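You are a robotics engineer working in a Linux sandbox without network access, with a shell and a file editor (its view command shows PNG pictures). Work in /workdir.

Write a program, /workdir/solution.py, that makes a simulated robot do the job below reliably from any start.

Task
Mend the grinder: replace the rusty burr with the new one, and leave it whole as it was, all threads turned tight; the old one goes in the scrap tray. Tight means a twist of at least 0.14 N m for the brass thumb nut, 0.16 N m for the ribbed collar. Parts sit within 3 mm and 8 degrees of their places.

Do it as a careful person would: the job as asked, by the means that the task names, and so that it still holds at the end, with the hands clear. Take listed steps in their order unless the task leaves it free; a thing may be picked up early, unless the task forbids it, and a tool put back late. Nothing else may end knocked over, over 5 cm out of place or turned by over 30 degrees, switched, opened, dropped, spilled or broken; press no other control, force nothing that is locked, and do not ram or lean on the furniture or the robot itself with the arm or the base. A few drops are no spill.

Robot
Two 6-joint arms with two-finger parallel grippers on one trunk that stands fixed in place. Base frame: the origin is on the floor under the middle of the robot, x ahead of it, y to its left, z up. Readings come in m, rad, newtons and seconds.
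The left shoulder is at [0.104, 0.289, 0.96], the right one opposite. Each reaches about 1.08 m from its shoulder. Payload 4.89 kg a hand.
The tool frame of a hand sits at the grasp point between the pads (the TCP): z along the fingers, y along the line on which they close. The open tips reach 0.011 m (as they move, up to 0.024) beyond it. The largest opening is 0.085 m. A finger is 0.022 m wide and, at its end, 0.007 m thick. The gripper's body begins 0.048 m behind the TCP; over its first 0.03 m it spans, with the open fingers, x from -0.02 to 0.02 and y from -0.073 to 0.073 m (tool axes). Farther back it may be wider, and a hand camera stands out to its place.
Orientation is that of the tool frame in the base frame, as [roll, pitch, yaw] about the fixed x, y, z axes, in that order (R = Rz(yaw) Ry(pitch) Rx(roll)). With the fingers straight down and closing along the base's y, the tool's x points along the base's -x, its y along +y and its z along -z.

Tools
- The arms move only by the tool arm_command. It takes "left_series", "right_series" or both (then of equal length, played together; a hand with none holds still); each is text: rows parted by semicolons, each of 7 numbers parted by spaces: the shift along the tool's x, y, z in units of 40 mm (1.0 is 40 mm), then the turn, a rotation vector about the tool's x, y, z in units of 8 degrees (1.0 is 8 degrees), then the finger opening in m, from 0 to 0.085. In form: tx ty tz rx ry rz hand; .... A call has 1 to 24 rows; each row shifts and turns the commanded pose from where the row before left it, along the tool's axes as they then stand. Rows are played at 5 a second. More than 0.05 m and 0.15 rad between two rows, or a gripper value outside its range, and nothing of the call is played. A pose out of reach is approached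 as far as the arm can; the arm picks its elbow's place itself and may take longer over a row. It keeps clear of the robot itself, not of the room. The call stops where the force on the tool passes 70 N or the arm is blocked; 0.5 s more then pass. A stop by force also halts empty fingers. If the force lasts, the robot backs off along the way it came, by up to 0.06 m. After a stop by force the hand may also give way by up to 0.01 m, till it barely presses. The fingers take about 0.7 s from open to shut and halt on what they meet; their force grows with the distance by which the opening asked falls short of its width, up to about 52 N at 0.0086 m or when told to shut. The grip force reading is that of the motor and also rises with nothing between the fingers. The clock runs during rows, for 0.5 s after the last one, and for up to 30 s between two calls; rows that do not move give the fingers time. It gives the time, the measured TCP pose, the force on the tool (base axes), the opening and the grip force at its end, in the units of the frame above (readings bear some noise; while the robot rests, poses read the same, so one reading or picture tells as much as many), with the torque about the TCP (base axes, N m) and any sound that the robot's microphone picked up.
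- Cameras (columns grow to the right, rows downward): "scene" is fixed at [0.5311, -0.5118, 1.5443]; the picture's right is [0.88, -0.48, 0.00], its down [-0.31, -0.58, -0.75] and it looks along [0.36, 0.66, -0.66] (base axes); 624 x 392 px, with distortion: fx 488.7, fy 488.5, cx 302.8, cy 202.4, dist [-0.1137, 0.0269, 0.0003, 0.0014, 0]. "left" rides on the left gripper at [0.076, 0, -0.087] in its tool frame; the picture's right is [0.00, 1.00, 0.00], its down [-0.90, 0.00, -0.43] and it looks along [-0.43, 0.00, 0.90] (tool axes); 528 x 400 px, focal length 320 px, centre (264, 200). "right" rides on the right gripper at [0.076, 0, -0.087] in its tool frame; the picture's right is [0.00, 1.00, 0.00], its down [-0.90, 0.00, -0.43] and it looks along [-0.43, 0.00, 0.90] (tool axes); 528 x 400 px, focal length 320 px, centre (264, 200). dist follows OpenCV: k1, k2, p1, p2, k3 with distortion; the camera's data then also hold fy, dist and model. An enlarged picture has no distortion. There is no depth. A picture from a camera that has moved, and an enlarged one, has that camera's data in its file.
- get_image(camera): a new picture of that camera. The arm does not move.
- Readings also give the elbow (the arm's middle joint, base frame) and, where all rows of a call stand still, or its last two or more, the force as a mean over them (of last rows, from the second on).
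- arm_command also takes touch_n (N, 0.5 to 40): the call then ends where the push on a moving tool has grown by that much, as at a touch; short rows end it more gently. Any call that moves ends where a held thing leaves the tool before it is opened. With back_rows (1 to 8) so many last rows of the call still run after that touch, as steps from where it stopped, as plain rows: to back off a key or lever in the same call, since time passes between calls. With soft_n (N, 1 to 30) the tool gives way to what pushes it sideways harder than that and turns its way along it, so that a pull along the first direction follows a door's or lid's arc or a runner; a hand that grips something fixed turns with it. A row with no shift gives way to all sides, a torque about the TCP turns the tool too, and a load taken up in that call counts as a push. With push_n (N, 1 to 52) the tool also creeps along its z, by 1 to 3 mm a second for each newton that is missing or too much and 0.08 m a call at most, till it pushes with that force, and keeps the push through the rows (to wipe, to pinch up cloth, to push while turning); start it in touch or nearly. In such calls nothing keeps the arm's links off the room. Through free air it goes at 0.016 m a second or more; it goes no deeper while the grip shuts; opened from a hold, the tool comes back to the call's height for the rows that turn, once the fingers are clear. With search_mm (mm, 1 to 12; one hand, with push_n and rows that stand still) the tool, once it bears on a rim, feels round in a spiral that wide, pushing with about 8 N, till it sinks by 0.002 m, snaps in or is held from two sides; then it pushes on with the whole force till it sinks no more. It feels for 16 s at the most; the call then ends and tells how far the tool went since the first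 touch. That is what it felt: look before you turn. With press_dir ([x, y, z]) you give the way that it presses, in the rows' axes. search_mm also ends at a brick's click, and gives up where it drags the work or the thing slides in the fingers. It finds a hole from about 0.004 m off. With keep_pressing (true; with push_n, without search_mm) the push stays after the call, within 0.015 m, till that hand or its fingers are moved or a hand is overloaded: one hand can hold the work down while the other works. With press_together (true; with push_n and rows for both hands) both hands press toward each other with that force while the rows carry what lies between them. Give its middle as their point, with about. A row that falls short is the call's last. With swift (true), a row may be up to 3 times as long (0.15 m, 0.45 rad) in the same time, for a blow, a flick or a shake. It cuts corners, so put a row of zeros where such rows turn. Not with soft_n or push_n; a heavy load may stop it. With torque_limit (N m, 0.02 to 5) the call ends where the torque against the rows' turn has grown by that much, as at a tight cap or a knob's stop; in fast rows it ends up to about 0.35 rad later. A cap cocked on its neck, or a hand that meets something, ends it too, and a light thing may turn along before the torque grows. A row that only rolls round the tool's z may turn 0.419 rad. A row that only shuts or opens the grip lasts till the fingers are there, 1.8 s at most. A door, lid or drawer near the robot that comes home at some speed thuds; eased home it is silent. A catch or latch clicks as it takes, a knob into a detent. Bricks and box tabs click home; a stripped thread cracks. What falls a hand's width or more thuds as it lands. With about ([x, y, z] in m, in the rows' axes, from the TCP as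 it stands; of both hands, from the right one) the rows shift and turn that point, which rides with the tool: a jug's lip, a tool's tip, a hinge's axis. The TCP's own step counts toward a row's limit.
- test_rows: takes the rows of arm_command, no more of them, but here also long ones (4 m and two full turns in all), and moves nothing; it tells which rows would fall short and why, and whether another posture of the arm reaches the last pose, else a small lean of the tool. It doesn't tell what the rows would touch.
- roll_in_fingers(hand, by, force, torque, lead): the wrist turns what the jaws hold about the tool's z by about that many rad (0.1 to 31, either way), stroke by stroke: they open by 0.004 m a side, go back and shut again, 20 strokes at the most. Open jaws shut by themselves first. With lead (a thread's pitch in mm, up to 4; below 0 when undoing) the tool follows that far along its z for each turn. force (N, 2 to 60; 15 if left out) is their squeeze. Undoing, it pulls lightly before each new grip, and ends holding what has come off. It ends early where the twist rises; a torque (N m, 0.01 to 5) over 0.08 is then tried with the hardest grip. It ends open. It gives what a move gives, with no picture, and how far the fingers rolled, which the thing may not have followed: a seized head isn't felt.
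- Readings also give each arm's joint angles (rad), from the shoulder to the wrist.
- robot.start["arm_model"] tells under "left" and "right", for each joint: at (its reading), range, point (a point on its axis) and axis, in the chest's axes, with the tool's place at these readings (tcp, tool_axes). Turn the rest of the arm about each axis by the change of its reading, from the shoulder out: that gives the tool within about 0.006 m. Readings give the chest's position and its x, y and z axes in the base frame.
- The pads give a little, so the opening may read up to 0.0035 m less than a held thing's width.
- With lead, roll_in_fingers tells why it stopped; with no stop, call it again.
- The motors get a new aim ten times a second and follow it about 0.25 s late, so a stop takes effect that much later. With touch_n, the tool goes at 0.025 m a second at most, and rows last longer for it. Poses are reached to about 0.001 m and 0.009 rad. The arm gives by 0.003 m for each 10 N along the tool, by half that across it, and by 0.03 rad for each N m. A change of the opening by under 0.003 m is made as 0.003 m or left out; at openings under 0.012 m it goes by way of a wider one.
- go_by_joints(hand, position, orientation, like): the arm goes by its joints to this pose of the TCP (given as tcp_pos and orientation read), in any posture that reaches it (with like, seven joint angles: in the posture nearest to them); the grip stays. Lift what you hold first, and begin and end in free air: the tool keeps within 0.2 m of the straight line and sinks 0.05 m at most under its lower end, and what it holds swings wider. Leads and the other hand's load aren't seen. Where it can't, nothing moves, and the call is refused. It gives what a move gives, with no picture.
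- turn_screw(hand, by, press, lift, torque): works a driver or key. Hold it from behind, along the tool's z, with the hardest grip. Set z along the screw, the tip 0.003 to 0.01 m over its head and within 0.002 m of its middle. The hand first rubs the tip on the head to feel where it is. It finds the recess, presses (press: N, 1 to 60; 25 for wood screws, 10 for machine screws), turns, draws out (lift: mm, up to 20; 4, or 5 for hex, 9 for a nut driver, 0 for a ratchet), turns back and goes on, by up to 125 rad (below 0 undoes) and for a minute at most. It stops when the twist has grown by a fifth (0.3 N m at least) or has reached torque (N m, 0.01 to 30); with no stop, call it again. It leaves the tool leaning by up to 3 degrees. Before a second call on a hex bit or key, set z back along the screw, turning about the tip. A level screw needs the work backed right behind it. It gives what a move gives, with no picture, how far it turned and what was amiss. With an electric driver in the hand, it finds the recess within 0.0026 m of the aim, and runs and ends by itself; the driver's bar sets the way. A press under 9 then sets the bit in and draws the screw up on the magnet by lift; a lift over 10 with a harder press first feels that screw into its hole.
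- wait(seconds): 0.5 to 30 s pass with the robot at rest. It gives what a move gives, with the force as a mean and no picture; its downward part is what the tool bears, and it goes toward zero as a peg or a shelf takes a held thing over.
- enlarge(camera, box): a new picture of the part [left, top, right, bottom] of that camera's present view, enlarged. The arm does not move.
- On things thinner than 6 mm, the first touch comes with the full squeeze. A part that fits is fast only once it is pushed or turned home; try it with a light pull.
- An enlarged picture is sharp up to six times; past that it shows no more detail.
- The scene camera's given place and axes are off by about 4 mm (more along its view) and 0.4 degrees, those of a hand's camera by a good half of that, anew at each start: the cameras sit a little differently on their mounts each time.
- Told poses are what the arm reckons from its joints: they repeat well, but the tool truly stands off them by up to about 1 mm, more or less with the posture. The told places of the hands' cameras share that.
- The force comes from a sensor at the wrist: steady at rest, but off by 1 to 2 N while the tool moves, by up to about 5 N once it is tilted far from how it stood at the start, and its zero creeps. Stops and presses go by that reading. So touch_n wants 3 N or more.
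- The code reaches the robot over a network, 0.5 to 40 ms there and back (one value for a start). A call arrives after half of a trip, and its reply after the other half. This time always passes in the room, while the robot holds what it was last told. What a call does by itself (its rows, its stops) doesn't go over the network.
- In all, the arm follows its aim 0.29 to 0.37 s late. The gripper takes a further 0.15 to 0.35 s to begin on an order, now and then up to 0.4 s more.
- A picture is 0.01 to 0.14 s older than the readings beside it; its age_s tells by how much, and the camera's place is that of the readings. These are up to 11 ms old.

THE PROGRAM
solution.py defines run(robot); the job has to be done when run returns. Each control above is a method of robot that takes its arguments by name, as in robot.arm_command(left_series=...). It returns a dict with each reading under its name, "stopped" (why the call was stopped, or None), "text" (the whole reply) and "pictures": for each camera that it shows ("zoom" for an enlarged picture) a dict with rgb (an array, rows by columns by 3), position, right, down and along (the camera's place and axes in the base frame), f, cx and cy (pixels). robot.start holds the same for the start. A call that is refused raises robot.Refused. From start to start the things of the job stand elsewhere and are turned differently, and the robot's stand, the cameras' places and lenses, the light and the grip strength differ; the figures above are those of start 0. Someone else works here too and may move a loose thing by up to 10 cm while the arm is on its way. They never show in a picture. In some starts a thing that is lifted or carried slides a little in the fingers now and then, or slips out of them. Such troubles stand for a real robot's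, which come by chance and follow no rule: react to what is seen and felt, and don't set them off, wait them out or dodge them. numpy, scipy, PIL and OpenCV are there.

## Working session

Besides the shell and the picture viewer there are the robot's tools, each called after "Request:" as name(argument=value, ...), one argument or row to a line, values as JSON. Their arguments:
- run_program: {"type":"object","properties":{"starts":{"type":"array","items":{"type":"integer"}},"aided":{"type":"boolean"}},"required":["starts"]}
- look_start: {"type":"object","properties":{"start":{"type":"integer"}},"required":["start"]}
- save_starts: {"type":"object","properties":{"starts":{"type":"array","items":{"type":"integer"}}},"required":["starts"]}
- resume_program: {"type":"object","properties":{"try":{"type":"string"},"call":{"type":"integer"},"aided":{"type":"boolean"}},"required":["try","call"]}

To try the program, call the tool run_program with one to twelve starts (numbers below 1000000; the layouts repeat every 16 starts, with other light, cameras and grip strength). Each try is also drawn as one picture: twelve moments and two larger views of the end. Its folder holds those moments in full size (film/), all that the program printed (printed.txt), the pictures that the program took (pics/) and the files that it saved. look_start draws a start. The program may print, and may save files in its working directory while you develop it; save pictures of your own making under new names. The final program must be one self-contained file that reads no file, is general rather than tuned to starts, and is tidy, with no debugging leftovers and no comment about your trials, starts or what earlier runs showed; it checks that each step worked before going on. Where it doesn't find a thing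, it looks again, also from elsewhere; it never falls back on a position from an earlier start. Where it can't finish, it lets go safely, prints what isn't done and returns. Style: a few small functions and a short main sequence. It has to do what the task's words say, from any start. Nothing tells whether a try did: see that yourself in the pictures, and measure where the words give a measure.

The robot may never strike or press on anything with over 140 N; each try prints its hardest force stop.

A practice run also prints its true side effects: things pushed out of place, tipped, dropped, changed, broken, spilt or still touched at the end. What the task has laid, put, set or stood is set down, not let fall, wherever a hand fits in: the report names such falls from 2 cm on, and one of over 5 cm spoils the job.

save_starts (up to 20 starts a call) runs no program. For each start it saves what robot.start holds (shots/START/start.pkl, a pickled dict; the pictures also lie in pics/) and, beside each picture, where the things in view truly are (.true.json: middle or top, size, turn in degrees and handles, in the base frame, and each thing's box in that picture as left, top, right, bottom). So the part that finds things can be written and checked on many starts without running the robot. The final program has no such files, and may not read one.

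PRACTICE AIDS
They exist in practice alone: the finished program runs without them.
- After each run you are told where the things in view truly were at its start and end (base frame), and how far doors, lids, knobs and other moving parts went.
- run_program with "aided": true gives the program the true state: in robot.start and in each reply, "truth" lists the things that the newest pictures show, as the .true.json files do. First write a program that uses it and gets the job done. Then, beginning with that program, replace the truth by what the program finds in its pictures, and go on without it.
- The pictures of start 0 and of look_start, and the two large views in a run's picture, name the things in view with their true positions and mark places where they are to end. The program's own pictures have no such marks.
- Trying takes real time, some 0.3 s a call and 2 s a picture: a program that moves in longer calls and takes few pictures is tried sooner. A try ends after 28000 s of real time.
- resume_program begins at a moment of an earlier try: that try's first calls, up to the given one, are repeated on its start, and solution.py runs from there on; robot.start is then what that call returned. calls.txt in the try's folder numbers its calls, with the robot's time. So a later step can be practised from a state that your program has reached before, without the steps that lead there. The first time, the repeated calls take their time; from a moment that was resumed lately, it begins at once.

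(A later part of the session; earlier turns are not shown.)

```bash
cd /workdir; sed -n 420,800p dev/main.py
```

```text
                top = cv2.fillConvexPoly(0 * bare, cv2.convexHull(rim), 1)
                to_things, to_rim = (0.002 * cv2.distanceTransform(mask, cv2.DIST_L2, 5) for mask in (bare, top))
                room = np.maximum(room, np.minimum(to_things, to_rim - 0.018)[1:-1, 1:-1])
    return points[::5, ::5].reshape(-1, 3), room[::5, ::5].ravel()


# ---------------------------------------------------------------- the arm

def fingertip(opening):
    """How far the fingertips reach beyond the TCP."""
    return np.interp(opening, (0.02, 0.039, 0.056, 0.085), (0.024, 0.0215, 0.018, 0.011))


def hull(opening):
    """Points on the fingers, their links, the gripper's body, the camera and the wrist, in the tool frame."""
    half = opening / 2
    boxes = ((0, 0.011, half + 0.008, fingertip(opening)), (0, 0.018, half + 0.02, -0.015),
             (0, 0.02, half + 0.032, -0.03), (0, 0.04, 0.073, -0.06), (0.08, 0.03, 0.035, -0.06),
             (0, 0.04, 0.04, -0.13), (0, 0.045, 0.045, -0.2))
    return np.array([(x + dx * i, dy * j, z) for x, dx, dy, z in boxes for i in (-1, 0, 1) for j in (-1, -0.5, 0.5, 1)])


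class Hand:
    """One arm, with its gripper and its camera."""

    def __init__(self, robot, side):
        self.robot, self.side, self.mount = robot, side, CAMERA
        self.outward = 1 if side == 'left' else -1
        self.shoulder = np.array([0.06, 0.42 * self.outward, 0.96])
        self.opening, self.part, self.hold = WIDE_OPEN, None, None
        self.note(robot.start, True)

    def note(self, reply, aimless=False):
        self.reply = reply
        self.pose = frame(self.read('tcp_pos'), Rotation.from_euler('xyz', self.read('orientation')).as_rotvec())
        stop = reply['stopped'] or ('a pose is out of reach' if 'out of reach' in reply['text'] else '')
        if aimless or stop:
            self.aim = self.pose
        return stop

    def read(self, name):
        return self.reply[f'{self.side}_{name}']

    def bearing(self, pose):
        x, y, _ = pose[:3, 3] - self.shoulder
        return np.arctan2(y, x)

    def posture(self, pose):
        """For the tool at pose: how far the arm is stretched, how the wrist leans outward, and its spin."""
        x, y, z = apply(pose, WRIST) - self.shoulder
        out = np.sqrt(max(0.0, x * x + y * y - 0.133 ** 2))
        tool = frame(turn=(0, 0, -np.arctan2(y, x) - self.outward * np.arctan2(0.133, out))) @ pose
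        lean = np.arctan2(tool[0, 2], -tool[2, 2])
        link = np.array([np.cos(lean), 0, np.sin(lean)])
        return norm((out, 0, z) - 0.0997 * link), lean, np.arctan2(link @ tool[:3, 1], -link @ tool[:3, 0])

    def reaches(self, pose):
        stretch, lean, _ = self.posture(pose)
        return stretch < 0.812 and lean > -0.6

    def eased(self, pose):
        """The pose, leaning outward as far as it takes to reach it."""
        bearing, pose = self.bearing(pose), pose.copy()
        lean = frame(turn=0.03 * np.array([np.sin(bearing), -np.cos(bearing), 0]))[:3, :3]
        while not self.reaches(pose) and pose[2, 2] < -0.62:
            pose[:3, :3] = lean @ pose[:3, :3]
        return pose

    def way(self, goal, step):
        """Poses from the present aim straight to goal, at most step apart, with the wrist kept in its range."""
        start, shift = self.aim, (goal - self.aim)[:3, 3]
        swing = np.cross(start[:3, 2], goal[:3, 2])
        swing /= np.sinc(np.arctan2(norm(swing), start[:3, 2] @ goal[:3, 2]) / np.pi)
        spin = self.posture(goal)[2] - self.posture(start)[2]
        spin += wrap(heading(inv(frame(turn=swing) @ start) @ goal) - spin)
        count = int(max(norm(shift) / step, np.hypot(norm(swing), spin) / min(0.14, 4 * step))) + 1
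        return [frame(start[:3, 3] + shift * share, swing * share) @ frame(-start[:3, 3]) @ start
                @ frame(turn=(0, 0, spin * share)) for share in np.linspace(0, 1, count + 1)]

    def play(self, goal, step, rest=0, **options):
        """Goes straight to goal and rests for so many rows; gives why it was stopped, if it was."""
        poses, self.aim = self.way(goal, step) + [goal] * rest, goal
        moves = [inv(before) @ after for before, after in zip(poses, poses[1:])]
        rows = [(*move[:3, 3] / 0.04, *Rotation.from_matrix(move[:3, :3]).as_rotvec(degrees=True) / 8, self.opening)
                for move in moves]
        for first in range(0, len(rows), 24):
            series = '; '.join(' '.join(f'{value:.6f}' for value in row) for row in rows[first:first + 24])
            stop = self.note(self.robot.arm_command(**{f'{self.side}_series': series}, **options))
            if stop:
                break
        if self.part and ('left the tool' in stop or self.read('opening') < self.part.span() - 0.004):
            lost, self.part = self.part, None
            lost.fallen = True
            lost.pose = lost.resting((*(self.pose @ inv(self.hold))[:2, 3], TABLE), heading(lost.pose))
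            raise Mishap(f'the {lost.name} slipped out of the fingers')
        return stop

    def move(self, goal, rest=0):
        stop = self.play(goal, 0.03 if self.part else 0.045, rest)
        if stop:
            raise Mishap(stop)

    def feel(self, goal, force=5):
        """Goes slowly to goal; tells whether it met something on the way."""
        return bool(self.play(goal, 0.005, touch_n=force))

    def press(self, force, **options):
        """Pushes straight down with this force."""
        self.play(self.aim, 0.01, 5, push_n=force, press_dir=list(-self.aim[2, :3]), **options)
        self.aim = self.pose

    def set_fingers(self, opening):
        self.opening = opening
        self.play(self.aim, 0.01)

    def roll(self, **how):
        stop = self.note(self.robot.roll_in_fingers(hand=self.side, **how), True)
        return stop, abs(self.reply.get('fingers rolled', 0))

    def travel(self, goal, level):
        """Goes to goal by a way on which the TCP crosses the bench no lower than level."""
        if self.aim[2, 3] < level - 0.002:
            self.move(self.eased(raised(self.aim, level - self.aim[2, 3])))
        if goal[2, 3] < level - 0.002:
            self.move(self.eased(raised(goal, level - goal[2, 3])))
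        self.move(self.eased(goal), rest=2)

    def look(self, pose=None, radius=None):
        """A picture; enlarged round pose, if one is given."""
        camera = self.pose @ self.mount
        if pose is None:
            return View(self.robot.get_image(camera=self.side)['pictures'][self.side], camera)
        whole = self.robot.start['pictures'][self.side]
        view, size = View(whole, camera), np.array(whole['rgb'].shape[1::-1]) / 2
        half = size * np.clip(radius * view.scale(pose) / size[1], 1 / 6, 0.9)
        middle = view.pixel(pose[:3, 3]).clip(half, 2 * size - half)
        box = [int(v) for v in (*(middle - half), *(middle + half))]
        return View(self.robot.enlarge(camera=self.side, box=box)['pictures']['zoom'], camera)

    def calibrate(self, view):
        """Finds how the camera sits on its mount, from a view of the wide open fingers."""
        seen = view.sweep(FINGERTIPS, self.pose, (0.005, 0.005, 0.006, 0, 0, 0))
        seen, share = view.fit(FINGERTIPS, seen, (0.005, 0.005, 0.005, 0, 0, 0.004))
        if share > 0.6:
            self.mount = inv(seen) @ view.camera
            view.camera = self.pose @ self.mount
        return share > 0.6


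# ---------------------------------------------------------------- the job

def hold_at(tips, tool, span):
    """The tool's pose in the frame of a part that it holds, from the place of the fingertips."""
    return frame(tips - fingertip(span) * tool[:3, 2]) @ tool


def holds_from_above(part, tilts):
    """The holds on a standing part, each with its cost."""
    part.span, part.tilt = part.width, 0.0
    for yaw, tilt in itertools.product(np.arange(24) * np.pi / 12, tilts):
        tool, depth = downward(yaw, tilt), part.depth - 0.011 * abs(np.sin(tilt))
        yield hold_at(tool[:3, 1] * part.aside - (0, 0, depth), tool, part.span), 2 * abs(tilt)


def holds_to_turn(part):
    """The holds across the upper end of a toppled part, to turn it till it will settle on its foot or its side."""
    by_foot = slant(part.pose) > UPSIDE_DOWN
    part.span, part.tilt = 2 * part.profile[-1, 0] if by_foot else part.width, max(0.0, slant(part.pose) - 1.25)
    for yaw, tilt, depth, beyond in itertools.product((0, np.pi), np.arange(48) * np.pi / 24, BITES, BITES):
        tool = downward(yaw, tilt)
        place = (0, 0, depth - part.height) if by_foot else tool[:3, 1] * part.aside - (0, 0, depth)
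        yield hold_at(place + beyond * tool[:3, 2], tool, part.span), -60 * (depth + beyond)


def holds_by_the_ends(part):
    """The holds by which a part that lies against something can be taken away from it."""
    part.span, part.tilt = part.height, slant(part.pose)
    for yaw, tilt in itertools.product((-np.pi / 2, np.pi / 2), np.arange(-0.9, 0.7, 0.15)):
        tool = frame(turn=(0, -np.pi / 2, 0)) @ downward(yaw, tilt)
        yield hold_at(part.middle, tool, part.span), 2 * abs(tilt)


def vantage(pose, distance, yaw, tilt=0.18, ray=0.25):
    """The tool's pose from which its camera sees pose at this distance, past whatever it holds."""
    return frame(pose[:3, 3]) @ downward(yaw, tilt) @ frame(-CAMERA[:3, 3] - distance * np.array([-ray, 0, 1]))


class Job:
    """What is known of the bench, and the steps of the work."""

    def __init__(self, robot):
        *self.stack, self.new_burr = make_parts()
        self.robot, self.neck, self.parts = robot, self.stack[0], self.stack[1:] + [self.new_burr]
        self.hand = self.grinder = self.tray = self.room = None
        self.blocked = []       # poses that the tool could not get to in this step

    # ---- where things are

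    def seat_of(self, part):
        return raised(self.grinder, part.seat)

    def housing(self):
        return self.grinder @ frame((0, -0.0055, 0))

    def top(self):
        """The height of the grinder as far as it is built."""
        return TABLE + max(STUD_TOP, *(part.seat for part in self.stack))

    def rise(self, part, pose):
        """How far a part has to go up from pose to be clear of the grinder."""
        below = [other.seat for other in self.stack if other is not part]
        return max(0.01, TABLE + max(STUD_TOP, *below) + 0.008 + part.height - pose[2, 3])

    def is_on_axis(self, pose):
        return norm((pose - self.grinder)[:2, 3]) < 0.02 and pose[2, 3] > TABLE + BODY_TOP

    def clearance(self, points, but):
        """The least distance from these points to the grinder, the tray and the parts, but for one."""
        blocks = [(self.housing(), HOUSING / 2 - 0.007, 0.008, TABLE + BODY_TOP),
                  (self.grinder @ frame(BUTTON), (0, 0), 0.008, TABLE + BODY_TOP + 0.006),
                  (self.grinder, (0, 0), self.neck.radius, TABLE + self.neck.seat),
                  (self.grinder, (0, 0), 0.004, TABLE + STUD_TOP)]
        blocks += [(upright(part.pose[:3, 3]), (0, 0), part.radius, part.pose[2, 3])
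                   for part in self.parts if part.pose is not None and part is not but and part is not self.hand.part]
        if self.tray is not None:
            blocks.append((self.tray, TRAY_SIZE / 2, 0, TABLE + 0.022))
        return min(np.maximum(norm(np.maximum(abs(apply(inv(pose), points)[:, :2]) - half, 0), axis=1) - radius,
                              points[:, 2] - top).min() for pose, half, radius, top in blocks)

    def go(self, goal):
        """Takes the hand to goal, over the top of the grinder unless it is already near."""
        hand = self.hand
        below = 0.035 + (hand.part.height if hand.part else 0)
        near = norm((goal - hand.aim)[:2, 3]) < 0.06 and slant(inv(hand.aim) @ goal) < 0.7
        hand.travel(goal, min(goal[2, 3], hand.aim[2, 3]) if near else self.top() + 0.015 + below)

    def overlook(self, number, *detail):
        """A view of the bench round the grinder, from one of several places."""
        ahead, aside, yaw, tilt = OVERLOOKS[number]
        self.go(vantage(upright(self.grinder[:3, 3] + (ahead, aside, 0)), 0.5, yaw, tilt, 0.13 + tilt))
        if not self.hand.part and self.hand.opening < WIDE_OPEN:
            self.hand.set_fingers(WIDE_OPEN)
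        return self.hand.look(*detail)

    def survey(self):
        view = self.overlook(0)
        self.room, tray = find_room(view, self.grinder[:3, 3]), find_tray(view, self.grinder[:3, 3])
        self.tray = self.tray if tray is None else tray
        self.grinder = find_heading(view, self.grinder)
        for part in self.stack:
            part.pose = self.seat_of(part)

    def could_stand(self, part, place, view):
        """Whether a part may stand there: on the grinder if it is high up, else on the bench and in plain view."""
        if place[2] > TABLE + BODY_TOP:
            return part in self.stack or all(abs(apply(inv(self.housing()), place)[:2]) < HOUSING / 2)
        sightline = np.linspace(place + (0, 0, 0.02), view.camera[:3, 3], 30)
        red, green, blue = sample(view.rgb, view.pixel(circle(part.radius + 0.015, (*place[:2], TABLE))))[:, 0].T
        return np.mean((green > 1.08 * red) | (green > 1.3 * blue)) > 0.3 and self.clearance(sightline, part) > 0

    def could_lie(self, part, pose):
        """Whether a part may lie so: on the grinder, or on the bench and not where another part is."""
        *place, level = apply(inv(self.housing()), part.ground(pose))
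        if all(np.abs(place) < HOUSING / 2):
            return BODY_TOP - 0.015 < level < self.top() - TABLE + 0.015
        return abs(level) < 0.012 and all(norm((other.pose - pose @ frame(part.middle))[:2, 3]) > other.radius
                                          for other in self.parts if other is not part)

    def seek_standing(self, part, number):
        """Where the part seems to stand, as seen from one of the overlooks."""
        heights = [part.seat] if part in self.stack else [part.height]
        if part.pose is not None:
            heights += [height for height in (part.height, part.seat, BODY_TOP + part.height) if height not in heights]
        yaw = heading(self.grinder if part.pose is None else part.pose)
        for height in heights:
            view, centre = self.overlook(number), np.array([*self.grinder[:2, 3], TABLE + height])
            places = view.search(part.outline, centre, 0.45 if height < BODY_TOP else 0.16)
            guesses = [upright(place, yaw) for place in places if self.could_stand(part, place, view)][:3]
            yield from [self.hand.look(guess, 2 * part.radius).shows(part, guess) for guess in guesses]

    def seek_lying(self, part, number):
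        """Where the part seems to lie: patch by patch on the grinder and the bench, from where it last was."""
        last = part.ground(part.pose)
        places = [self.grinder[:3, 3] + (0, 0, level) for level in (BODY_TOP, self.top() - TABLE - 0.015)]
        places += [np.array([last[0] + x, last[1] + y, TABLE]) for x, y in itertools.product((-0.18, 0, 0.18), repeat=2)]
        for place in sorted(places, key=lambda place: norm((place - last)[:2])):
            guess = part.resting(place, 0)
            view = self.overlook(number, guess, 0.1 + part.size)
            yield view.tumbled(part, guess, 0.1, lambda pose: self.could_lie(part, pose))

    def sightings(self, part):
        """Where the part may be, as the whole bench is searched from one place after another."""
        yield part.pose
        for number in range(len(OVERLOOKS)):
            yield from self.seek_standing(part, number)
            if part.fallen:
                yield from self.seek_lying(part, number)
        if part.pose is not None and not part.fallen:
            yield from self.seek_lying(part, 0)

    def approach(self, part, guess, turn):
        """Takes the camera as near to guess as is safe; tells whether it has a clear view."""
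        hand = self.hand
        near, ray = (0.17 + hand.part.height / 2, 0.25 - 2 * hand.part.radius) if hand.part else (0.18, 0.25)
        for distance, more in itertools.product((near, 0.26, 0.36), (0, 0.5, -0.5, 1, -1, 1.6, -1.6)):
            pose = hand.eased(vantage(guess, distance, hand.bearing(guess) + turn + more, ray=ray))
            sightline = np.linspace(apply(pose, CAMERA[:3, 3]), guess[:3, 3], 12)[:-2]
            if hand.reaches(pose) and min(self.clearance(apply(pose, hull(hand.opening)), part) - 0.015,
                                          self.clearance(sightline, part) - 0.005) > 0:
                self.go(pose)
                return True
        return False

    def inspect(self, part, guess):
        """The exact pose of the part if the camera shows it about at guess, else None."""
        if slant(guess) > ASKEW:
            view, axis = self.hand.look(guess @ frame(part.middle), 1.2 * part.size + 0.015), guess[:3, 2]
            guess = view.tumbled(part, guess, 0.015, lambda pose: pose[:3, 2] @ axis > 0.75 and self.could_lie(part, pose))
            if guess is None or slant(guess) > ASKEW:
                return guess
        view = self.hand.look(guess, 1.2 * part.radius + 0.008)
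        pose = view.shows(part, guess)
        if pose is not None and part.fallen and not self.is_on_axis(pose) and view.is_reversed(part, pose, 0.015):
            return pose @ part.flip
        return pose

    def locate(self, part):
        """Finds a part exactly, and so the grinder if the part sits on it."""
        guesses = (guess for guess in self.sightings(part) if guess is not None)
        looks = (self.inspect(part, guess) for guess in guesses for turn in (0, 0.4) if self.approach(part, guess, turn))
        pose = next((pose for pose in looks if pose is not None), None)
        if pose is None:
            raise Mishap(f'the {part.name} is nowhere to be seen')
        part.pose = pose if slant(pose) > 0.07 else upright(pose[:3, 3], heading(pose))
        if not part.measured and abs(pose[2, 3] - TABLE - part.seat) < 0.005:
            part.seat, part.measured = pose[2, 3] - TABLE, True
        if self.is_seated(part):
            self.grinder = upright((*pose[:2, 3], TABLE), heading(self.grinder))
            self.stack = [other for other in self.stack if other is not part] + [part]
            for other in self.stack[:-1]:
                other.pose = self.seat_of(other)
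        elif part in self.stack and not self.is_over_seat(part):
            self.stack.remove(part)

    def locate_neighbours(self, part):
        for other in self.parts:
            if other is not part and other not in self.stack and norm((other.pose - part.pose)[:2, 3]) < 0.2:
                self.locate(other)

    def is_seated(self, part):
        level = abs(part.pose[2, 3] - TABLE - part.seat) < 0.002 and slant(part.pose) < 0.07
        return level and (part in self.stack or self.is_on_axis(part.pose))

    def is_over_seat(self, part):
        x, y, z = (part.pose - self.seat_of(part))[:3, 3]
        return np.hypot(x, y) < 0.004 and -0.002 < z < 0.012 and slant(part.pose) < 0.07

    def locate_tray(self):
        hand = self.hand
        for number in range(-1, len(OVERLOOKS)):
            if number < 0 and self.tray is not None:
                self.go(vantage(self.tray, 0.34, hand.bearing(self.tray)))
            tray = find_tray(hand.look() if number < 0 else self.overlook(number), self.grinder[:3, 3])
            if tray is not None:
                self.tray = tray
                return
        raise Mishap('the scrap tray is nowhere to be seen')

    # ---- planning

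    def strain(self, part, pose, hold):
        """How awkward it is to hold the part at pose in this way; infinite where it cannot be done."""
        hand, tool = self.hand, pose @ hold
        turned, on_axis = abs(hand.posture(tool)[2]), self.is_on_axis(pose) and slant(pose) < TOPPLED
        if turned > 2.9 or not hand.reaches(raised(tool, self.rise(part, pose) if on_axis else 0.025)):
            return np.inf
        if apply(tool, hull(part.span))[:, 2].min() < part.ground(pose)[2] + 0.0019:
            return np.inf
        gap = 1.0 if on_axis else self.clearance(apply(tool, hull(part.opening())), part)
        return np.inf if gap < 0.001 else 0.1 * turned + 2 * (turned > 1.9) + 30 * max(0.0, 0.012 - gap)
```

```bash
cd /workdir; sed -n 800,1200p dev/main.py
```

```text
    def plan(self, part, goals, holds=None):
        """The easiest of the holds that serves to take the part and to put it at one of the goals, or None."""
        best, least = None, np.inf
        for hold, cost in holds or holds_from_above(part, [0] if part.pitch else np.arange(0, 0.6, 0.09)):
            cost += self.strain(part, part.pose, hold) + sum(0.3 * (norm(part.pose @ hold - tool) < 0.9) for tool in self.blocked)
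            if cost < least:
                cost += min(self.strain(part, goal, hold) for goal in goals)
                best, least = (hold, cost) if cost < least else (best, least)
        return best

    def plan_turn(self, part):
        """The easiest hold that serves to turn a toppled part toward upright."""
        tilt, place, (x, y, _) = slant(part.pose), part.ground(part.pose), part.pose[:3, 2]
        yaws = np.arange(12) * np.pi / 6 if tilt > np.pi - ASKEW else [np.arctan2(y, x)]
        part.pose, hold = self.easiest(part, [
            (part.resting(place, yaw, tilt), hold, -60 * bite,
             [part.resting((*place[:2], TABLE + 0.25), yaw + turn, part.righted()) for turn in TURNS])
            for hold, bite in holds_to_turn(part) for yaw in yaws])
        return hold

    def free_spot(self, part, hold):
        """A place on the bench for a part held in this way: roomy, clear of the hand and near the grinder."""
        places, room = self.room
        for other in self.parts:
            if other is not part and other.pose is not None:
                room = np.minimum(room, norm((places - other.pose[:3, 3])[:, :2], axis=1) - other.radius - 0.01)
        costs = 0.15 * norm(places - self.grinder[:3, 3], axis=1) - np.minimum(room - part.radius, 0.045)
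        tips, best, least = np.outer((-1, 1), (0, part.span() / 2 + 0.015, 0)), None, np.inf
        for index, turn in itertools.product(np.argsort(costs), TURNS):
            if costs[index] < least and room[index] > part.radius + 0.008:
                spot = part.resting(places[index], heading(part.pose) + turn, part.righted())
                cost = costs[index] + 0.02 * self.strain(part, spot, hold)
                if cost < least and all(room[norm(places - tip, axis=1).argmin()] > 0 for tip in apply(spot @ hold, tips)):
                    cost += max(0.0, 0.035 - self.clearance(apply(spot @ hold, hull(part.span() + 0.022)), part))
                    best, least = (spot, cost) if cost < least else (best, least)
        if best is None:
            raise Mishap(f'there is no room for the {part.name}')
        return best

    def seats(self, part):
        return [self.seat_of(part) @ upright((0, 0, 0), 2 * np.pi * k / part.ways) for k in range(part.ways)]

    # ---- handling

    def reach_for(self, part, hold):
        hand, tool = self.hand, part.pose @ hold
        hand.opening = part.span() + 0.022
        self.go(hand.eased(tool @ frame((0, 0, -0.045)) if slant(part.pose) > TOPPLED else raised(tool, 0.045)))
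        if hand.feel(tool):
            self.blocked.append(tool)
            raise Mishap(f'the fingers met something on their way to the {part.name}')

    def take(self, part, hold):
        """Grips the part, unscrews it if need be and lifts it clear."""
        hand, fitted = self.hand, self.is_on_axis(part.pose)
        self.reach_for(part, hold)
        if part.pitch and self.is_over_seat(part):
            self.unscrew(part)
        else:
            hold = hold @ frame((1, 0, 1) * (inv(part.pose @ hold) @ hand.pose)[:3, 3])
        hand.set_fingers(0)
        if abs(hand.read('opening') - part.span()) > 0.003:
            raise Mishap(f'the fingers did not close on the {part.name}')
        hand.part, hand.hold, part.tight = part, hold, False
        self.stack = [other for other in self.stack if other is not part]
        if fitted:
            self.lift()

    def lift(self):
        """Draws the held part straight up, till it is clear of the grinder."""
        hand, part = self.hand, self.hand.part
        if hand.feel(hand.eased(raised(hand.aim, self.rise(part, hand.pose @ inv(hand.hold)))), 12):
            self.let_go()
            raise Mishap(f'the {part.name} is caught')

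    def check_hold(self):
        """Sees how far the part has slid down in the fingers."""
        hand, part = self.hand, self.hand.part
        hand.move(hand.aim, rest=1)
        pose = hand.pose @ inv(hand.hold)
        view = hand.look(pose, 1.2 * part.radius + 0.008)
        seen = view.sweep(part.outline, raised(pose, -0.004), (0.0006, 0.0006, 0.007, 0, 0, 0))
        seen, share = view.fit(part.outline, seen, (0.0005, 0.0005, 0.003, 0, 0, 0))
        if share > 0.3:
            hand.hold = raised(hand.hold, (pose - seen)[2, 3])

    def lower(self, goal, beyond):
        """Lowers the held part toward goal till it bears."""
        hand = self.hand
        foot = np.array([0, 0, -hand.part.height])
        x, y, _ = apply(hand.aim @ inv(hand.hold), foot) - apply(hand.pose @ inv(hand.hold), foot)
        if not hand.feel(frame((x, y, -beyond)) @ goal @ hand.hold, 4):
            raise Mishap(f'there is nothing under the {hand.part.name}')

    def gap(self, goal):
        """How far the held part is above goal."""
        return (self.hand.pose @ inv(self.hand.hold) - goal)[2, 3]

    def let_go(self):
        hand, part = self.hand, self.hand.part
        opening = (part.span() if part else hand.read('opening')) + 0.022
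        if part:
            hand.part, part.pose = None, hand.pose @ inv(hand.hold)
        hand.set_fingers(min(WIDE_OPEN, opening))
        hand.move(hand.eased(raised(hand.aim, 0.035)))

    def set_down(self, spot):
        hand = self.hand
        self.go(raised(spot, 0.025) @ hand.hold)
        if slant(hand.part.pose) < TOPPLED:
            self.check_hold()
        hand.move(raised(spot, 0.015) @ hand.hold, rest=1)
        self.lower(spot, 0.015)
        if self.gap(spot) > 0.005:
            raise Mishap(f'something is in the way of the {hand.part.name}')
        self.let_go()

    def set_aside(self, part):
        """Moves a part to a free spot, and turns it toward upright if it has toppled."""
        hold = self.plan_turn(part) if slant(part.pose) > TOPPLED else self.plan(part, [part.pose])
        spot = self.free_spot(part, hold)
        self.take(part, hold)
        self.set_down(spot)

    def insert(self, seat):
        """Lowers the held part onto its seat or the start of its thread, feeling round for the way in."""
        hand, part = self.hand, self.hand.part
        rise, start = self.rise(part, seat), raised(seat, part.travel)
        self.go(raised(seat, rise) @ hand.hold)
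        self.check_hold()
        for turn in (0, 0.07, -0.07):
            hand.move(raised(seat, rise) @ upright((0, 0, 0), turn) @ hand.hold, rest=1)
            self.lower(start @ upright((0, 0, 0), turn), 0.006)
            for _ in range(3):
                if self.gap(start) > 0.002:
                    hand.press(8, search_mm=3)
            hand.press(3)
            if norm((hand.pose @ inv(hand.hold) - seat)[:2, 3]) > 0.0045:
                break
            if self.gap(start) < 0.002:
                return
            self.lift()
        raise Mishap(f'the {part.name} does not go in')

    def unscrew(self, part):
        if not self.is_seated(part):        # a thread that has only just caught binds till it is turned in
            self.hand.roll(by=0.6, force=30, lead=1000 * part.pitch)
        for _ in range(8):
            stop, _ = self.hand.roll(by=-31, force=60, lead=-1000 * part.pitch)
            if 'come off' in stop:
                return
            if stop or self.hand.pose[2, 3] - part.pose[2, 3] > 0.015 + fingertip(part.width) - part.depth:
                break
        raise Mishap(f'the {part.name} does not come off its thread')

    def screw_on(self, part):
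        """Turns the part home, and then feels whether it bears the twist that it should."""
        hand, turned = self.hand, 0
        hand.part = None
        part.pose = self.seat_of(part)
        while turned < 2 * np.pi * part.travel / part.pitch + 8:
            stop, rolled = hand.roll(by=31, force=30, lead=1000 * part.pitch, torque=part.twist + 0.08)
            turned += rolled + 1
            if stop:
                break
        hand.opening = part.width + 0.011
        part.tight = 'nothing' not in stop and self.bears(part.twist + 0.08)
        self.let_go()

    def bears(self, twist):
        """Turns on with the hardest grip, in small steps; tells whether the twist grew that far."""
        hand = self.hand
        if hand.posture(hand.aim)[2] > 1.5:
            hand.move(hand.aim @ frame(turn=(0, 0, -1.5)))
        hand.note(self.robot.wait(seconds=3))
        free, times = hand.read('wrist_torque')[2], 0
        hand.set_fingers(0)
        for _ in range(15):
            hand.move(hand.aim @ frame(turn=(0, 0, 0.03)))
            times += int((hand.read('wrist_torque')[2] - free) / twist)
            if times >= 2:
                return True
        return False

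    def recover(self):
        """After a mishap: puts down what the hand still holds and draws back."""
        hand = self.hand
        for _ in range(3):
            try:
                if not hand.part:
                    return self.let_go()
                if self.is_on_axis(hand.pose @ inv(hand.hold)):
                    self.lift()
                self.survey()
                return self.set_down(self.free_spot(hand.part, hand.hold))
            except Mishap as mishap:
                print(mishap)
        if hand.part:
            hand.feel(raised(hand.aim, TABLE - hand.aim[2, 3]))
        self.let_go()

    # ---- the steps

    def repeat(self, part, is_done, act):
        """Acts on a part till a look at it shows that the step is done."""
        self.blocked = []
        for _ in range(TRIES):
            try:
                self.locate(part)
                if is_done():
                    return
                if slant(part.pose) > ASKEW:
                    self.survey()
                    self.set_aside(part)
                else:
                    act()
            except Mishap as mishap:
                print(mishap)
                self.recover()
                if self.blocked:
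                    self.locate_neighbours(part)
        self.locate(part)
        if not is_done():
            raise Mishap(f'giving up on the {part.name}')

    def begin(self):
        """Finds the grinder, chooses the hand, and finds the rest with that hand's camera."""
        pictures = (self.robot.get_image(camera='scene') if k else self.robot.start for k in range(3))
        found = (find_grinder(reply['pictures']['scene']) for reply in pictures)
        self.grinder = next((pose for pose in found if pose is not None), None)
        if self.grinder is None:
            raise Mishap('the grinder is nowhere to be seen')
        hands = [Hand(self.robot, side) for side in ('left', 'right')]
        self.hand, idle = sorted(hands, key=lambda hand: norm(self.grinder[:3, 3] - hand.shoulder))
        self.take_over(self.hand, idle)
        if self.stretch(idle) < self.stretch(self.hand):
            self.take_over(idle, self.hand)

    def stretch(self, hand):
        """How near this hand comes to the end of its reach in the job."""
        spans = [norm((pose[:3, 3] - hand.shoulder)[:2]) for pose in (self.grinder, self.new_burr.pose, self.tray)]
        return max(spans[0] - 0.89, spans[1] - 1.0, spans[2] - 1.04, 0)

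    def take_over(self, hand, idle):
        """Moves one hand out of the way and readies the other."""
        idle.travel(frame(idle.shoulder * (1, 1.6, 1) + (0.26, 0, 0.16)) @ downward(0, 0), 1.1)
        self.hand, hand.opening = hand, WIDE_OPEN
        if not any(hand.calibrate(self.overlook(number)) for number in range(len(OVERLOOKS))):
            raise Mishap('the camera does not show the fingers')
        self.locate(self.stack[-1])
        self.survey()
        self.locate(self.new_burr)
        if self.tray is None:
            self.locate_tray()

    def put_aside(self, part):
        def is_done():
            return part.pose[2, 3] < TABLE + part.height + 0.008 and slant(part.pose) < 0.07

        self.survey()
        self.repeat(part, is_done, lambda: self.set_aside(part))

    def scrap(self, part):
        def spots():
            return [raised(self.tray, part.height) @ upright((0, 0, 0), k * np.pi / 4) for k in range(8)]

        def act():
            hold = self.plan(part, spots())
            self.take(part, hold)
            self.locate_tray()
            self.set_down(min(spots(), key=lambda spot: self.strain(part, spot, hold)))

        def is_done():
            return all(abs((inv(self.tray) @ part.pose)[:2, 3]) < TRAY_SIZE / 2 - 0.01)

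        self.locate_tray()
        self.repeat(part, is_done, act)
        self.new_burr.seat, self.new_burr.measured = part.seat, True

    def mount(self, part):
        def act():
            if part.pitch and self.is_over_seat(part) and not part.tight:
                self.reach_for(part, self.plan(part, [part.pose]))
            else:
                hold = self.plan(part, self.seats(part))
                self.take(part, hold)
                self.locate(self.stack[-1])
                if part.key is not None:
                    self.grinder = find_heading(self.hand.look(), self.grinder)
                self.insert(min(self.seats(part), key=lambda seat: self.strain(part, seat, hold)))
            self.screw_on(part) if part.pitch else self.let_go()

        self.repeat(part, lambda: self.is_seated(part) and (part.tight or not part.pitch), act)

    def stand_clear(self):
        if self.hand:
            if self.hand.part:
                self.recover()
            self.go(frame(self.hand.shoulder * (1, 0.8, 1) + (0.4, 0, 0.15)) @ downward(0, 0))


def run(robot):
    job = Job(robot)
    old_burr, *others = job.stack[1:]
    steps = [('find the things', job.begin, ())]
    steps += [(f'take off the {part.name}', job.put_aside, (part,)) for part in others[::-1]]
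    steps += [('scrap the rusty burr', job.scrap, (old_burr,))]
    steps += [(f'fit the {part.name}', job.mount, (part,)) for part in [job.new_burr, *others]]
    steps += [('check the scrap tray', job.scrap, (old_burr,))]
    try:
        while steps:
            _, step, arguments = steps[0]
            step(*arguments)
            steps.pop(0)
        print('The grinder is mended.')
    except (Mishap, robot.Refused) as mishap:
        print(f'Stopped: {mishap}. Not done: ' + ', '.join(name for name, _, _ in steps))
    try:
        job.stand_clear()
    except (Mishap, robot.Refused) as mishap:
        print(f'The hand is not drawn back: {mishap}')
```

```bash
cd /workdir; cat dev/hook.py; echo ------; cat dev/inject.py; echo ------; cat dev/ed.py; echo -----; cat dev/t14.py; echo ----; cat dev/t20.py; echo ----; cat dev/ov.py; ls runs | tail -30; cp dev/main.py dev/main_midedit.py
```

```text
# ======== development logging only ========
import pickle as _pk, sys as _sys, traceback as _tb, time as _tm
np.set_printoptions(precision=2, suppress=True, linewidth=200)
_run = run
_L = dict(n=0, t=0, truth={}, views=[], last=None, tq=[])
_NAME = {'rusty burr': 'rusty burr', 'thumb nut': 'brass thumb nut', 'ring burr': 'ring burr', 'collar': 'ribbed collar', 'hopper': 'bean hopper', 'lid': 'hopper lid', 'new burr': 'new burr', 'neck': 'coffee grinder'}
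import builtins as _bi
_LOG = open('log.txt', 'w'); _OUT = []
def _say(*a): _bi.print(f"[{_L['n']} {_L['t']:.0f}s]", *a, file=_LOG, flush=True)
def print(*a):
    _say('!!', *a); _OUT.append(f"[{_L['n']}] " + ' '.join(map(str, a))[:70])
class _Robot:
    def __init__(s, r): s._r = r; s.start = r.start; s.Refused = r.Refused
    def __getattr__(s, k):
        f = getattr(s._r, k)
        def g(**kw):
            _L['n'] += 1
            r = f(**kw); _L['t'] = r.get('time', _L['t']); _L['last'] = r
            _L['tq'].append(r.get(_L.get('side', 'left') + '_wrist_torque', [0] * 3)[2])
            if 'out of reach' in r['text']: _say('  REACH', r['text'].split('out of reach')[1][:150])
            if r.get('pictures'):
                for t in r.get('truth') or []: _L['truth'][t['name']] = (t, _L['n'])
            if k == 'roll_in_fingers': _say('  roll', kw['by'], 'rolled', r.get('fingers rolled'), 'z', r[kw['hand'] + '_tcp_pos'][2], 'F', r[kw['hand'] + '_contact_force'], (r['stopped'] or '')[:70])
            elif r['stopped'] and 'touch_n' not in kw: _say('  STOP', r['stopped'][:150])
            snd = [l for l in r['text'].split('\n') if 'sound' in l.lower() or 'heard' in l.lower()]
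            if snd: _say('  SOUND', snd); 'thud' in snd[0] and _OUT.append(f"[{_L['n']}] thud")
            return r
        return g
def _truth(part):
    for k, (t, n) in _L['truth'].items():
        if n == _L['n'] and (k == _NAME[part.name] or (part.name == 'rusty burr' and ('old' in k or 'rust' in k)) or (part.name == 'ring burr' and ('outer' in k or 'ring' in k))): return t
def _wrap(cls, name, after=None, before=None):
    f = getattr(cls, name)
    def g(s, *a, **k):
        b = before(s, *a) if before else None
        r = f(s, *a, **k)
        if after: after(s, r, b, *a)
        return r
    setattr(cls, name, g)
def _look(s, v, b, *a):
    _L['views'].append(dict(n=_L['n'], camera=v.camera.copy(), tool=s.pose.copy(), f=v.focal, c=v.centre, at=a[0].copy() if a else None, held=s.part and s.part.name, hold=s.hold, by=_sys._getframe(2).f_code.co_name, truth=_L['last'].get('truth')))
_wrap(Hand, 'look', _look)
_wrap(Hand, 'calibrate', lambda s, r, b, v: (_L.update(side=s.side, hand=s), _say('calibrate', s.side, r, (s.mount - CAMERA)[:3, 3] * 1e3)))
def _fit(s, r, b, *a): _L['share'] = r[1]; _L['fit'] = r[0]
_wrap(View, 'fit', _fit)
def _shows(s, r, b, part, guess, *a):
    _L['views'][-1].setdefault('shows', []).append((part.name, guess.copy(), _L['fit'].copy(), _L['share'], r is not None))
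    if r is not None: _L['fit'] = r
    if r is None:
        if _L['share'] > 0.4 or _L['views'][-1]['by'] == 'go_and_see': _say('    no', part.name, guess[:3, 3] * 1e3, 'share %.2f' % _L['share'])
    else:
        _L['raw'] = r.copy()
        if _L['views'][-1]['by'] != 'go_and_see': _say('    sighted', part.name, r[:3, 3] * 1e3, 'share %.2f' % _L['share'])
_wrap(View, 'shows', _shows)
def _located(s, r, b, part):
    t = _truth(part); p = part.pose if slant(part.pose) > 0.07 else _L['raw']; e = ''
    if t and part.name != 'neck': e = f"err {((p[:3, 3] - [*t['centre'][:2], t['foot_top_z'][1]]) if t['tilt'] < 5 else apply(p, part.middle) - t['centre']) * 1e3} yaw {np.degrees(heading(p)):.1f} true {t['yaw']} tilt {t['tilt']}"
    d = '' if b is None else (p - b)[:3, 3] * 1e3
    _say('located', part.name, p[:3, 3] * 1e3, 'sl %.1f share %.2f' % (np.degrees(slant(p)), _L['share']), 'vs expected', d, e, 'SEATED' if s.is_seated(part) else '', 'G %.1f' % np.degrees(heading(s.grinder)))
_wrap(Job, 'locate', _located, lambda s, part: None if part.pose is None else part.pose.copy())
def _held(s, r, b):
    h = s.hand; d = inv(h.hold) - inv(b); raw = inv(h.pose) @ _L['fit']
    _say('  hold', h.part.name, 'in tool', inv(b)[:3, 3] * 1e3, 'changed', d[:3, 3] * 1e3, 'turn %.1f' % np.degrees(Rotation.from_matrix((b @ inv(h.hold))[:3, :3]).magnitude()), 'share %.2f' % _L['share'], 'op', h.read('opening'), 'ff', h.read('finger_force'))
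_wrap(Job, 'check_hold', _held, lambda s: s.hand.hold.copy())
_wrap(Job, 'lower', lambda s, r, b, goal, *a: (_L.update(job=s, goal=goal), _say('  lower gap %.1f' % (s.gap(goal) * 1e3), 'F', s.hand.read('contact_force'))))
_wrap(Hand, 'press', lambda s, r, b, f: _say('  press', f, 'off', (s.pose @ inv(s.hold) - _L['goal'])[:3, 3] * 1e3, 'F', s.read('contact_force'), (s.reply['stopped'] or '')[30:100]))
_wrap(Job, 'bears', lambda s, r, b, *a: _say('  bears', r, _L['tq'][b:], 'z', s.hand.read('tcp_pos')[2]), lambda s, t: len(_L['tq']))
_wrap(Job, 'take', lambda s, r, b, part, hold: _say('  took', part.name, 'tilt %.0f' % np.degrees(np.pi - slant(s.hand.aim)), 'op', s.hand.read('opening'), 'ff', s.hand.read('finger_force')))
for _k in ('put_aside', 'scrap', 'mount'): _wrap(Job, _k, None, lambda s, part, k=_k: _say('=====', k, part.name))
_wrap(Job, 'recover', None, lambda s: _say('RECOVER holding', s.hand.part and s.hand.part.name, s.hand.read('tcp_pos'), 'ff', s.hand.read('finger_force')))
def _over(s, r, b, number, *a):
    f = _sys._getframe(2)
    if f.f_code.co_name == 'seek_standing':
        part = f.f_locals['part']; t = _truth(part)
        if part.pose is not None and f.f_locals['height'] == f.f_locals['heights'][0]: _say('    searching', number, part.name, t and (t['centre'], t['foot_top_z'], 'tilt', t['tilt'], 'yaw', t['yaw']))
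_wrap(Job, 'overlook', _over)
def _tumbled(s, r, b, part, guess, spread):
    _L['views'][-1]['tumbled'] = (part.name, guess.copy(), spread, r)
    if r is not None:
        _L['raw'] = r.copy(); _L['share'] = s.snap(part, r)[1]
        _say('    tumbled', spread, part.name, apply(r, part.middle) * 1e3, 'tilt %.0f axis %.0f share %.2f' % (np.degrees(slant(r)), np.degrees(np.arctan2(r[1, 2], r[0, 2])), _L['share']))
    elif spread < 0.05: _say('    not tumbled', part.name, guess[:3, 3] * 1e3)
_wrap(View, 'tumbled', _tumbled)
def run(robot):
    t0 = _tm.process_time()
    try: _run(_Robot(robot))
    except Exception: _tb.print_exc(file=_LOG); _OUT.append(_tb.format_exc()[-400:])
    finally:
        _say('end; cpu %.0f' % (_tm.process_time() - t0)); _pk.dump(_L['views'], open('views.pkl', 'wb'))
        _O = [o for o in _OUT if o != 'DROP' and 'slipped' not in o and 'thud' not in o]; _bi.print(_OUT.count('DROP'), 'drops', sum('slipped' in o for o in _OUT), 'slips', ' | '.join(_O if len(_O) < 6 else _O[:3] + ['...'] + _O[-2:]))
------

# ======== development: drop the carried part now and then ========
import random as _rnd
_CHANCE, _ONLY = 0.5, None
def _arm(s, part):
    if 'rng' not in _L: _L['rng'] = _rnd.Random(repr(s.robot.start['left_tcp_pos']) + repr(s.robot.start['pictures']['left']['rgb'][::50, ::50].sum()))
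    g = _L['rng']; _L['drop'] = g.randint(2, 26) if g.random() < _CHANCE and (not _ONLY or part.name in _ONLY) else None
for _k in ('put_aside', 'scrap', 'mount'): _wrap(Job, _k, None, _arm)
_getattr = _Robot.__getattr__
def _inject(s, k):
    f = _getattr(s, k)
    if k != 'arm_command': return f
    def g(**kw):
        hand = _L.get('hand')
        if not (hand and hand.part and _L.get('drop')) or 'push_n' in kw or kw.get('touch_n') == 4: return f(**kw)
        key = hand.side + '_series'; rows = kw[key].split('; ')
        if len(rows) <= _L['drop']:
            _L['drop'] -= len(rows) - 1; return f(**kw)
        n, _L['drop'] = _L['drop'], None; w = '%.4f' % (hand.part.span() + 0.012)
        rows = rows[:n] + [r.rsplit(' ', 1)[0] + ' ' + w for r in (rows[n:] + ['0 0 0 0 0 0 0'] * 3)[:3]]
        f(**{key: '; '.join(rows[:24])}); r = dict(f(**{key: '0 0 0 0 0 0 0'}))
        _say('INJECTED DROP', hand.part.name, r[hand.side + '_tcp_pos']); _OUT.append('DROP')
        r['stopped'] = 'the held thing left the tool'
        return r
    return g
_Robot.__getattr__ = _inject
------
import re, ast
class Ed:
    def __init__(e, path='dev/main.py'): e.path = path; e.s = open(path).read()
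    def rep(e, a, b, n=1):
        assert e.s.count(a) == n, (a, e.s.count(a))
        e.s = e.s.replace(a, b)
    def span(e, name):
        node = ast.parse(e.s)
        for part in name.split('.'): node = next(n for n in node.body if getattr(n, 'name', None) == part)
        return node.lineno - 1 - len(node.decorator_list), node.end_lineno
    def get(e, name):
        a, b = e.span(name); return '\n'.join(e.s.split('\n')[a:b])
    def put(e, name, new):
        a, b = e.span(name); L = e.s.split('\n')
        e.s = '\n'.join(L[:a] + (new.strip('\n').split('\n') if new else []) + L[b + (0 if new else 1):])
    def after(e, name, new):
        e.put(name, e.get(name) + ('\n\n' if '.' in name else '\n\n\n') + new.strip('\n'))
    def save(e): ast.parse(e.s); open(e.path, 'w').write(e.s)
-----
"""offline check of check_hold"""
import sys, glob, pickle; sys.path.insert(0, 'dev')
from main import *
from ov import load
N = {'thumb nut': 'brass thumb nut', 'collar': 'ribbed collar', 'hopper': 'bean hopper', 'lid': 'hopper lid'}
parts = {p.name: p for p in make_parts()}; res = {}
for run in sorted(sum((glob.glob(f'runs/{r}_*') for r in sys.argv[1:]), [])):
    try: views = pickle.load(open(run + '/views.pkl', 'rb'))
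    except Exception: continue
    for v in views:
        if v['by'] != 'check_hold' or not v['truth']: continue
        t = [t for t in v['truth'] if t['name'] == N.get(v['held'], v['held'])]
        if not t or t[0]['tilt'] > 3: continue
        t = t[0]; part = parts[v['held']]; pose = v['tool'] @ inv(v['hold'])
        view, rgb, _ = load(run[5:], v['n'])
        true = t['foot_top_z'][1] - (0.0195 if v['held'] == 'lid' else 0) - pose[2, 3]
        for extra in (0, 0.005):
            p = raised(pose, extra)
            seen = view.sweep(part.outline, raised(p, -0.004), (0.0006, 0.0006, 0.007, 0, 0, 0))
            seen, share = view.fit(part.outline, seen, (0.0005, 0.0005, 0.003, 0, 0, 0))
            err = ((seen - pose)[2, 3] - true) * 1e3
            res.setdefault(v['held'], []).append((err, share))
            if abs(err) > 2.5 or share < 0.3: print(run[5:], v['n'], v['held'], extra, 'true %.1f err %.1f share %.2f' % (true * 1e3, err, share))
for k, r in res.items():
    r = np.array(r); print(k, len(r), 'err mean %.2f sd %.2f' % (r[:, 0].mean(), r[:, 0].std()), 'share min %.2f med %.2f' % (r[:, 1].min(), np.median(r[:, 1])))
----
import sys, glob, pickle, time; sys.path.insert(0, 'dev')
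from main import *
from ov import load, draw
from PIL import Image
np.set_printoptions(precision=1, suppress=True)
parts = {p.name: p for p in make_parts()}; ims = []
for name, ns in (('thumb nut', (84, 102, 104)), ('new burr', (85, 108, 110)), ('collar', (87, 120, 122)), ('hopper', (88, 126, 128)), ('ring burr', (86, 114, 116))):
    for n in ns:
        view, rgb, v = load('032_start49', n); p = parts[name]; rgb = rgb.copy()
        t0 = time.time(); pose = view.tumbled(p, p.resting((*v['at'][:2, 3] + (0.003, -0.002), TABLE), 0), 0.015)
        if pose is None: print(name, n, None)
        else:
            print(name, n, 'share %.2f/%.2f tilt %.0f axis %.0f' % (view.snap(p, pose)[1], view.snap(p, pose @ frame(2 * p.middle, (0, np.pi, 0)))[1], np.degrees(slant(pose)), np.degrees(np.arctan2(pose[1, 2], pose[0, 2]))), (apply(pose, p.middle) - v['at'][:3, 3]) * 1e3, '%.1fs' % (time.time() - t0))
            draw(rgb, view, p.silhouette(apply(inv(pose), view.camera[:3, 3])), pose)
        ims.append(cv2.resize(rgb, (396, 300), interpolation=cv2.INTER_AREA))
Image.fromarray(np.hstack([np.vstack(ims[k:k + 3]) for k in range(0, len(ims), 3)])).save('dev/o.png')
----
"""overlay fits: python3 dev/ov.py out.png run:call ..."""
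import sys, pickle, glob, numpy as np, cv2
sys.path.insert(0, 'dev')
from main import *
from PIL import Image
def load(run, n):
    run = glob.glob(f'runs/{run}')[0]
    vs = pickle.load(open(run + '/views.pkl', 'rb')); k = [v['n'] for v in vs].index(n); v = vs[k]
    f = [x for x in sorted(glob.glob(f'{run}/pics/*.png'), key=lambda x: int(x.split('/')[-1].split('_')[0])) if '/000_' not in x and 'scene' not in x]
    f = f[len(f) - len(vs):][k:]
    rgb = np.array(Image.open(f[0]).convert('RGB'))
    return View(dict(rgb=rgb, f=v['f'], cx=v['c'][0], cy=v['c'][1]), v['camera']), rgb, v
def draw(rgb, view, outline, pose, col=(255, 0, 255)):
    for x, y in view.pixel(apply(pose, outline[:, 0])):
        cv2.circle(rgb, (int((x - .5) * 16), int((y - .5) * 16)), 14, col, -1, cv2.LINE_AA, 4)
if __name__ == '__main__':
    parts = {p.name: p for p in make_parts()}
    ims = []
    for a in sys.argv[2:]:
        run, n = a.split(':'); view, rgb, v = load(run, int(n)); rgb = rgb.copy()
        for name, guess, fit, share, ok in v.get('shows', [])[-1:]:
            draw(rgb, view, parts[name].outline, fit)
        ims.append(cv2.resize(rgb, (624, 472)))
    while len(ims) % 2: ims.append(0 * ims[0])
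    Image.fromarray(np.vstack([np.hstack(ims[k:k + 2]) for k in range(0, len(ims), 2)])).save(sys.argv[1])
020_start22
021_start22
022_start17
023_start17
024_start17
025_start17
026_start18
026_start25
026_start34
026_start35
026_start36
026_start40
026_start41
026_start42
026_start44
026_start45
026_start47
026_start49
027_start49
028_start49
029_start49
030_start49
031_start49
032_start49
033_start0
033_start2
033_start5
033_start7
034_start0
035_start0
```

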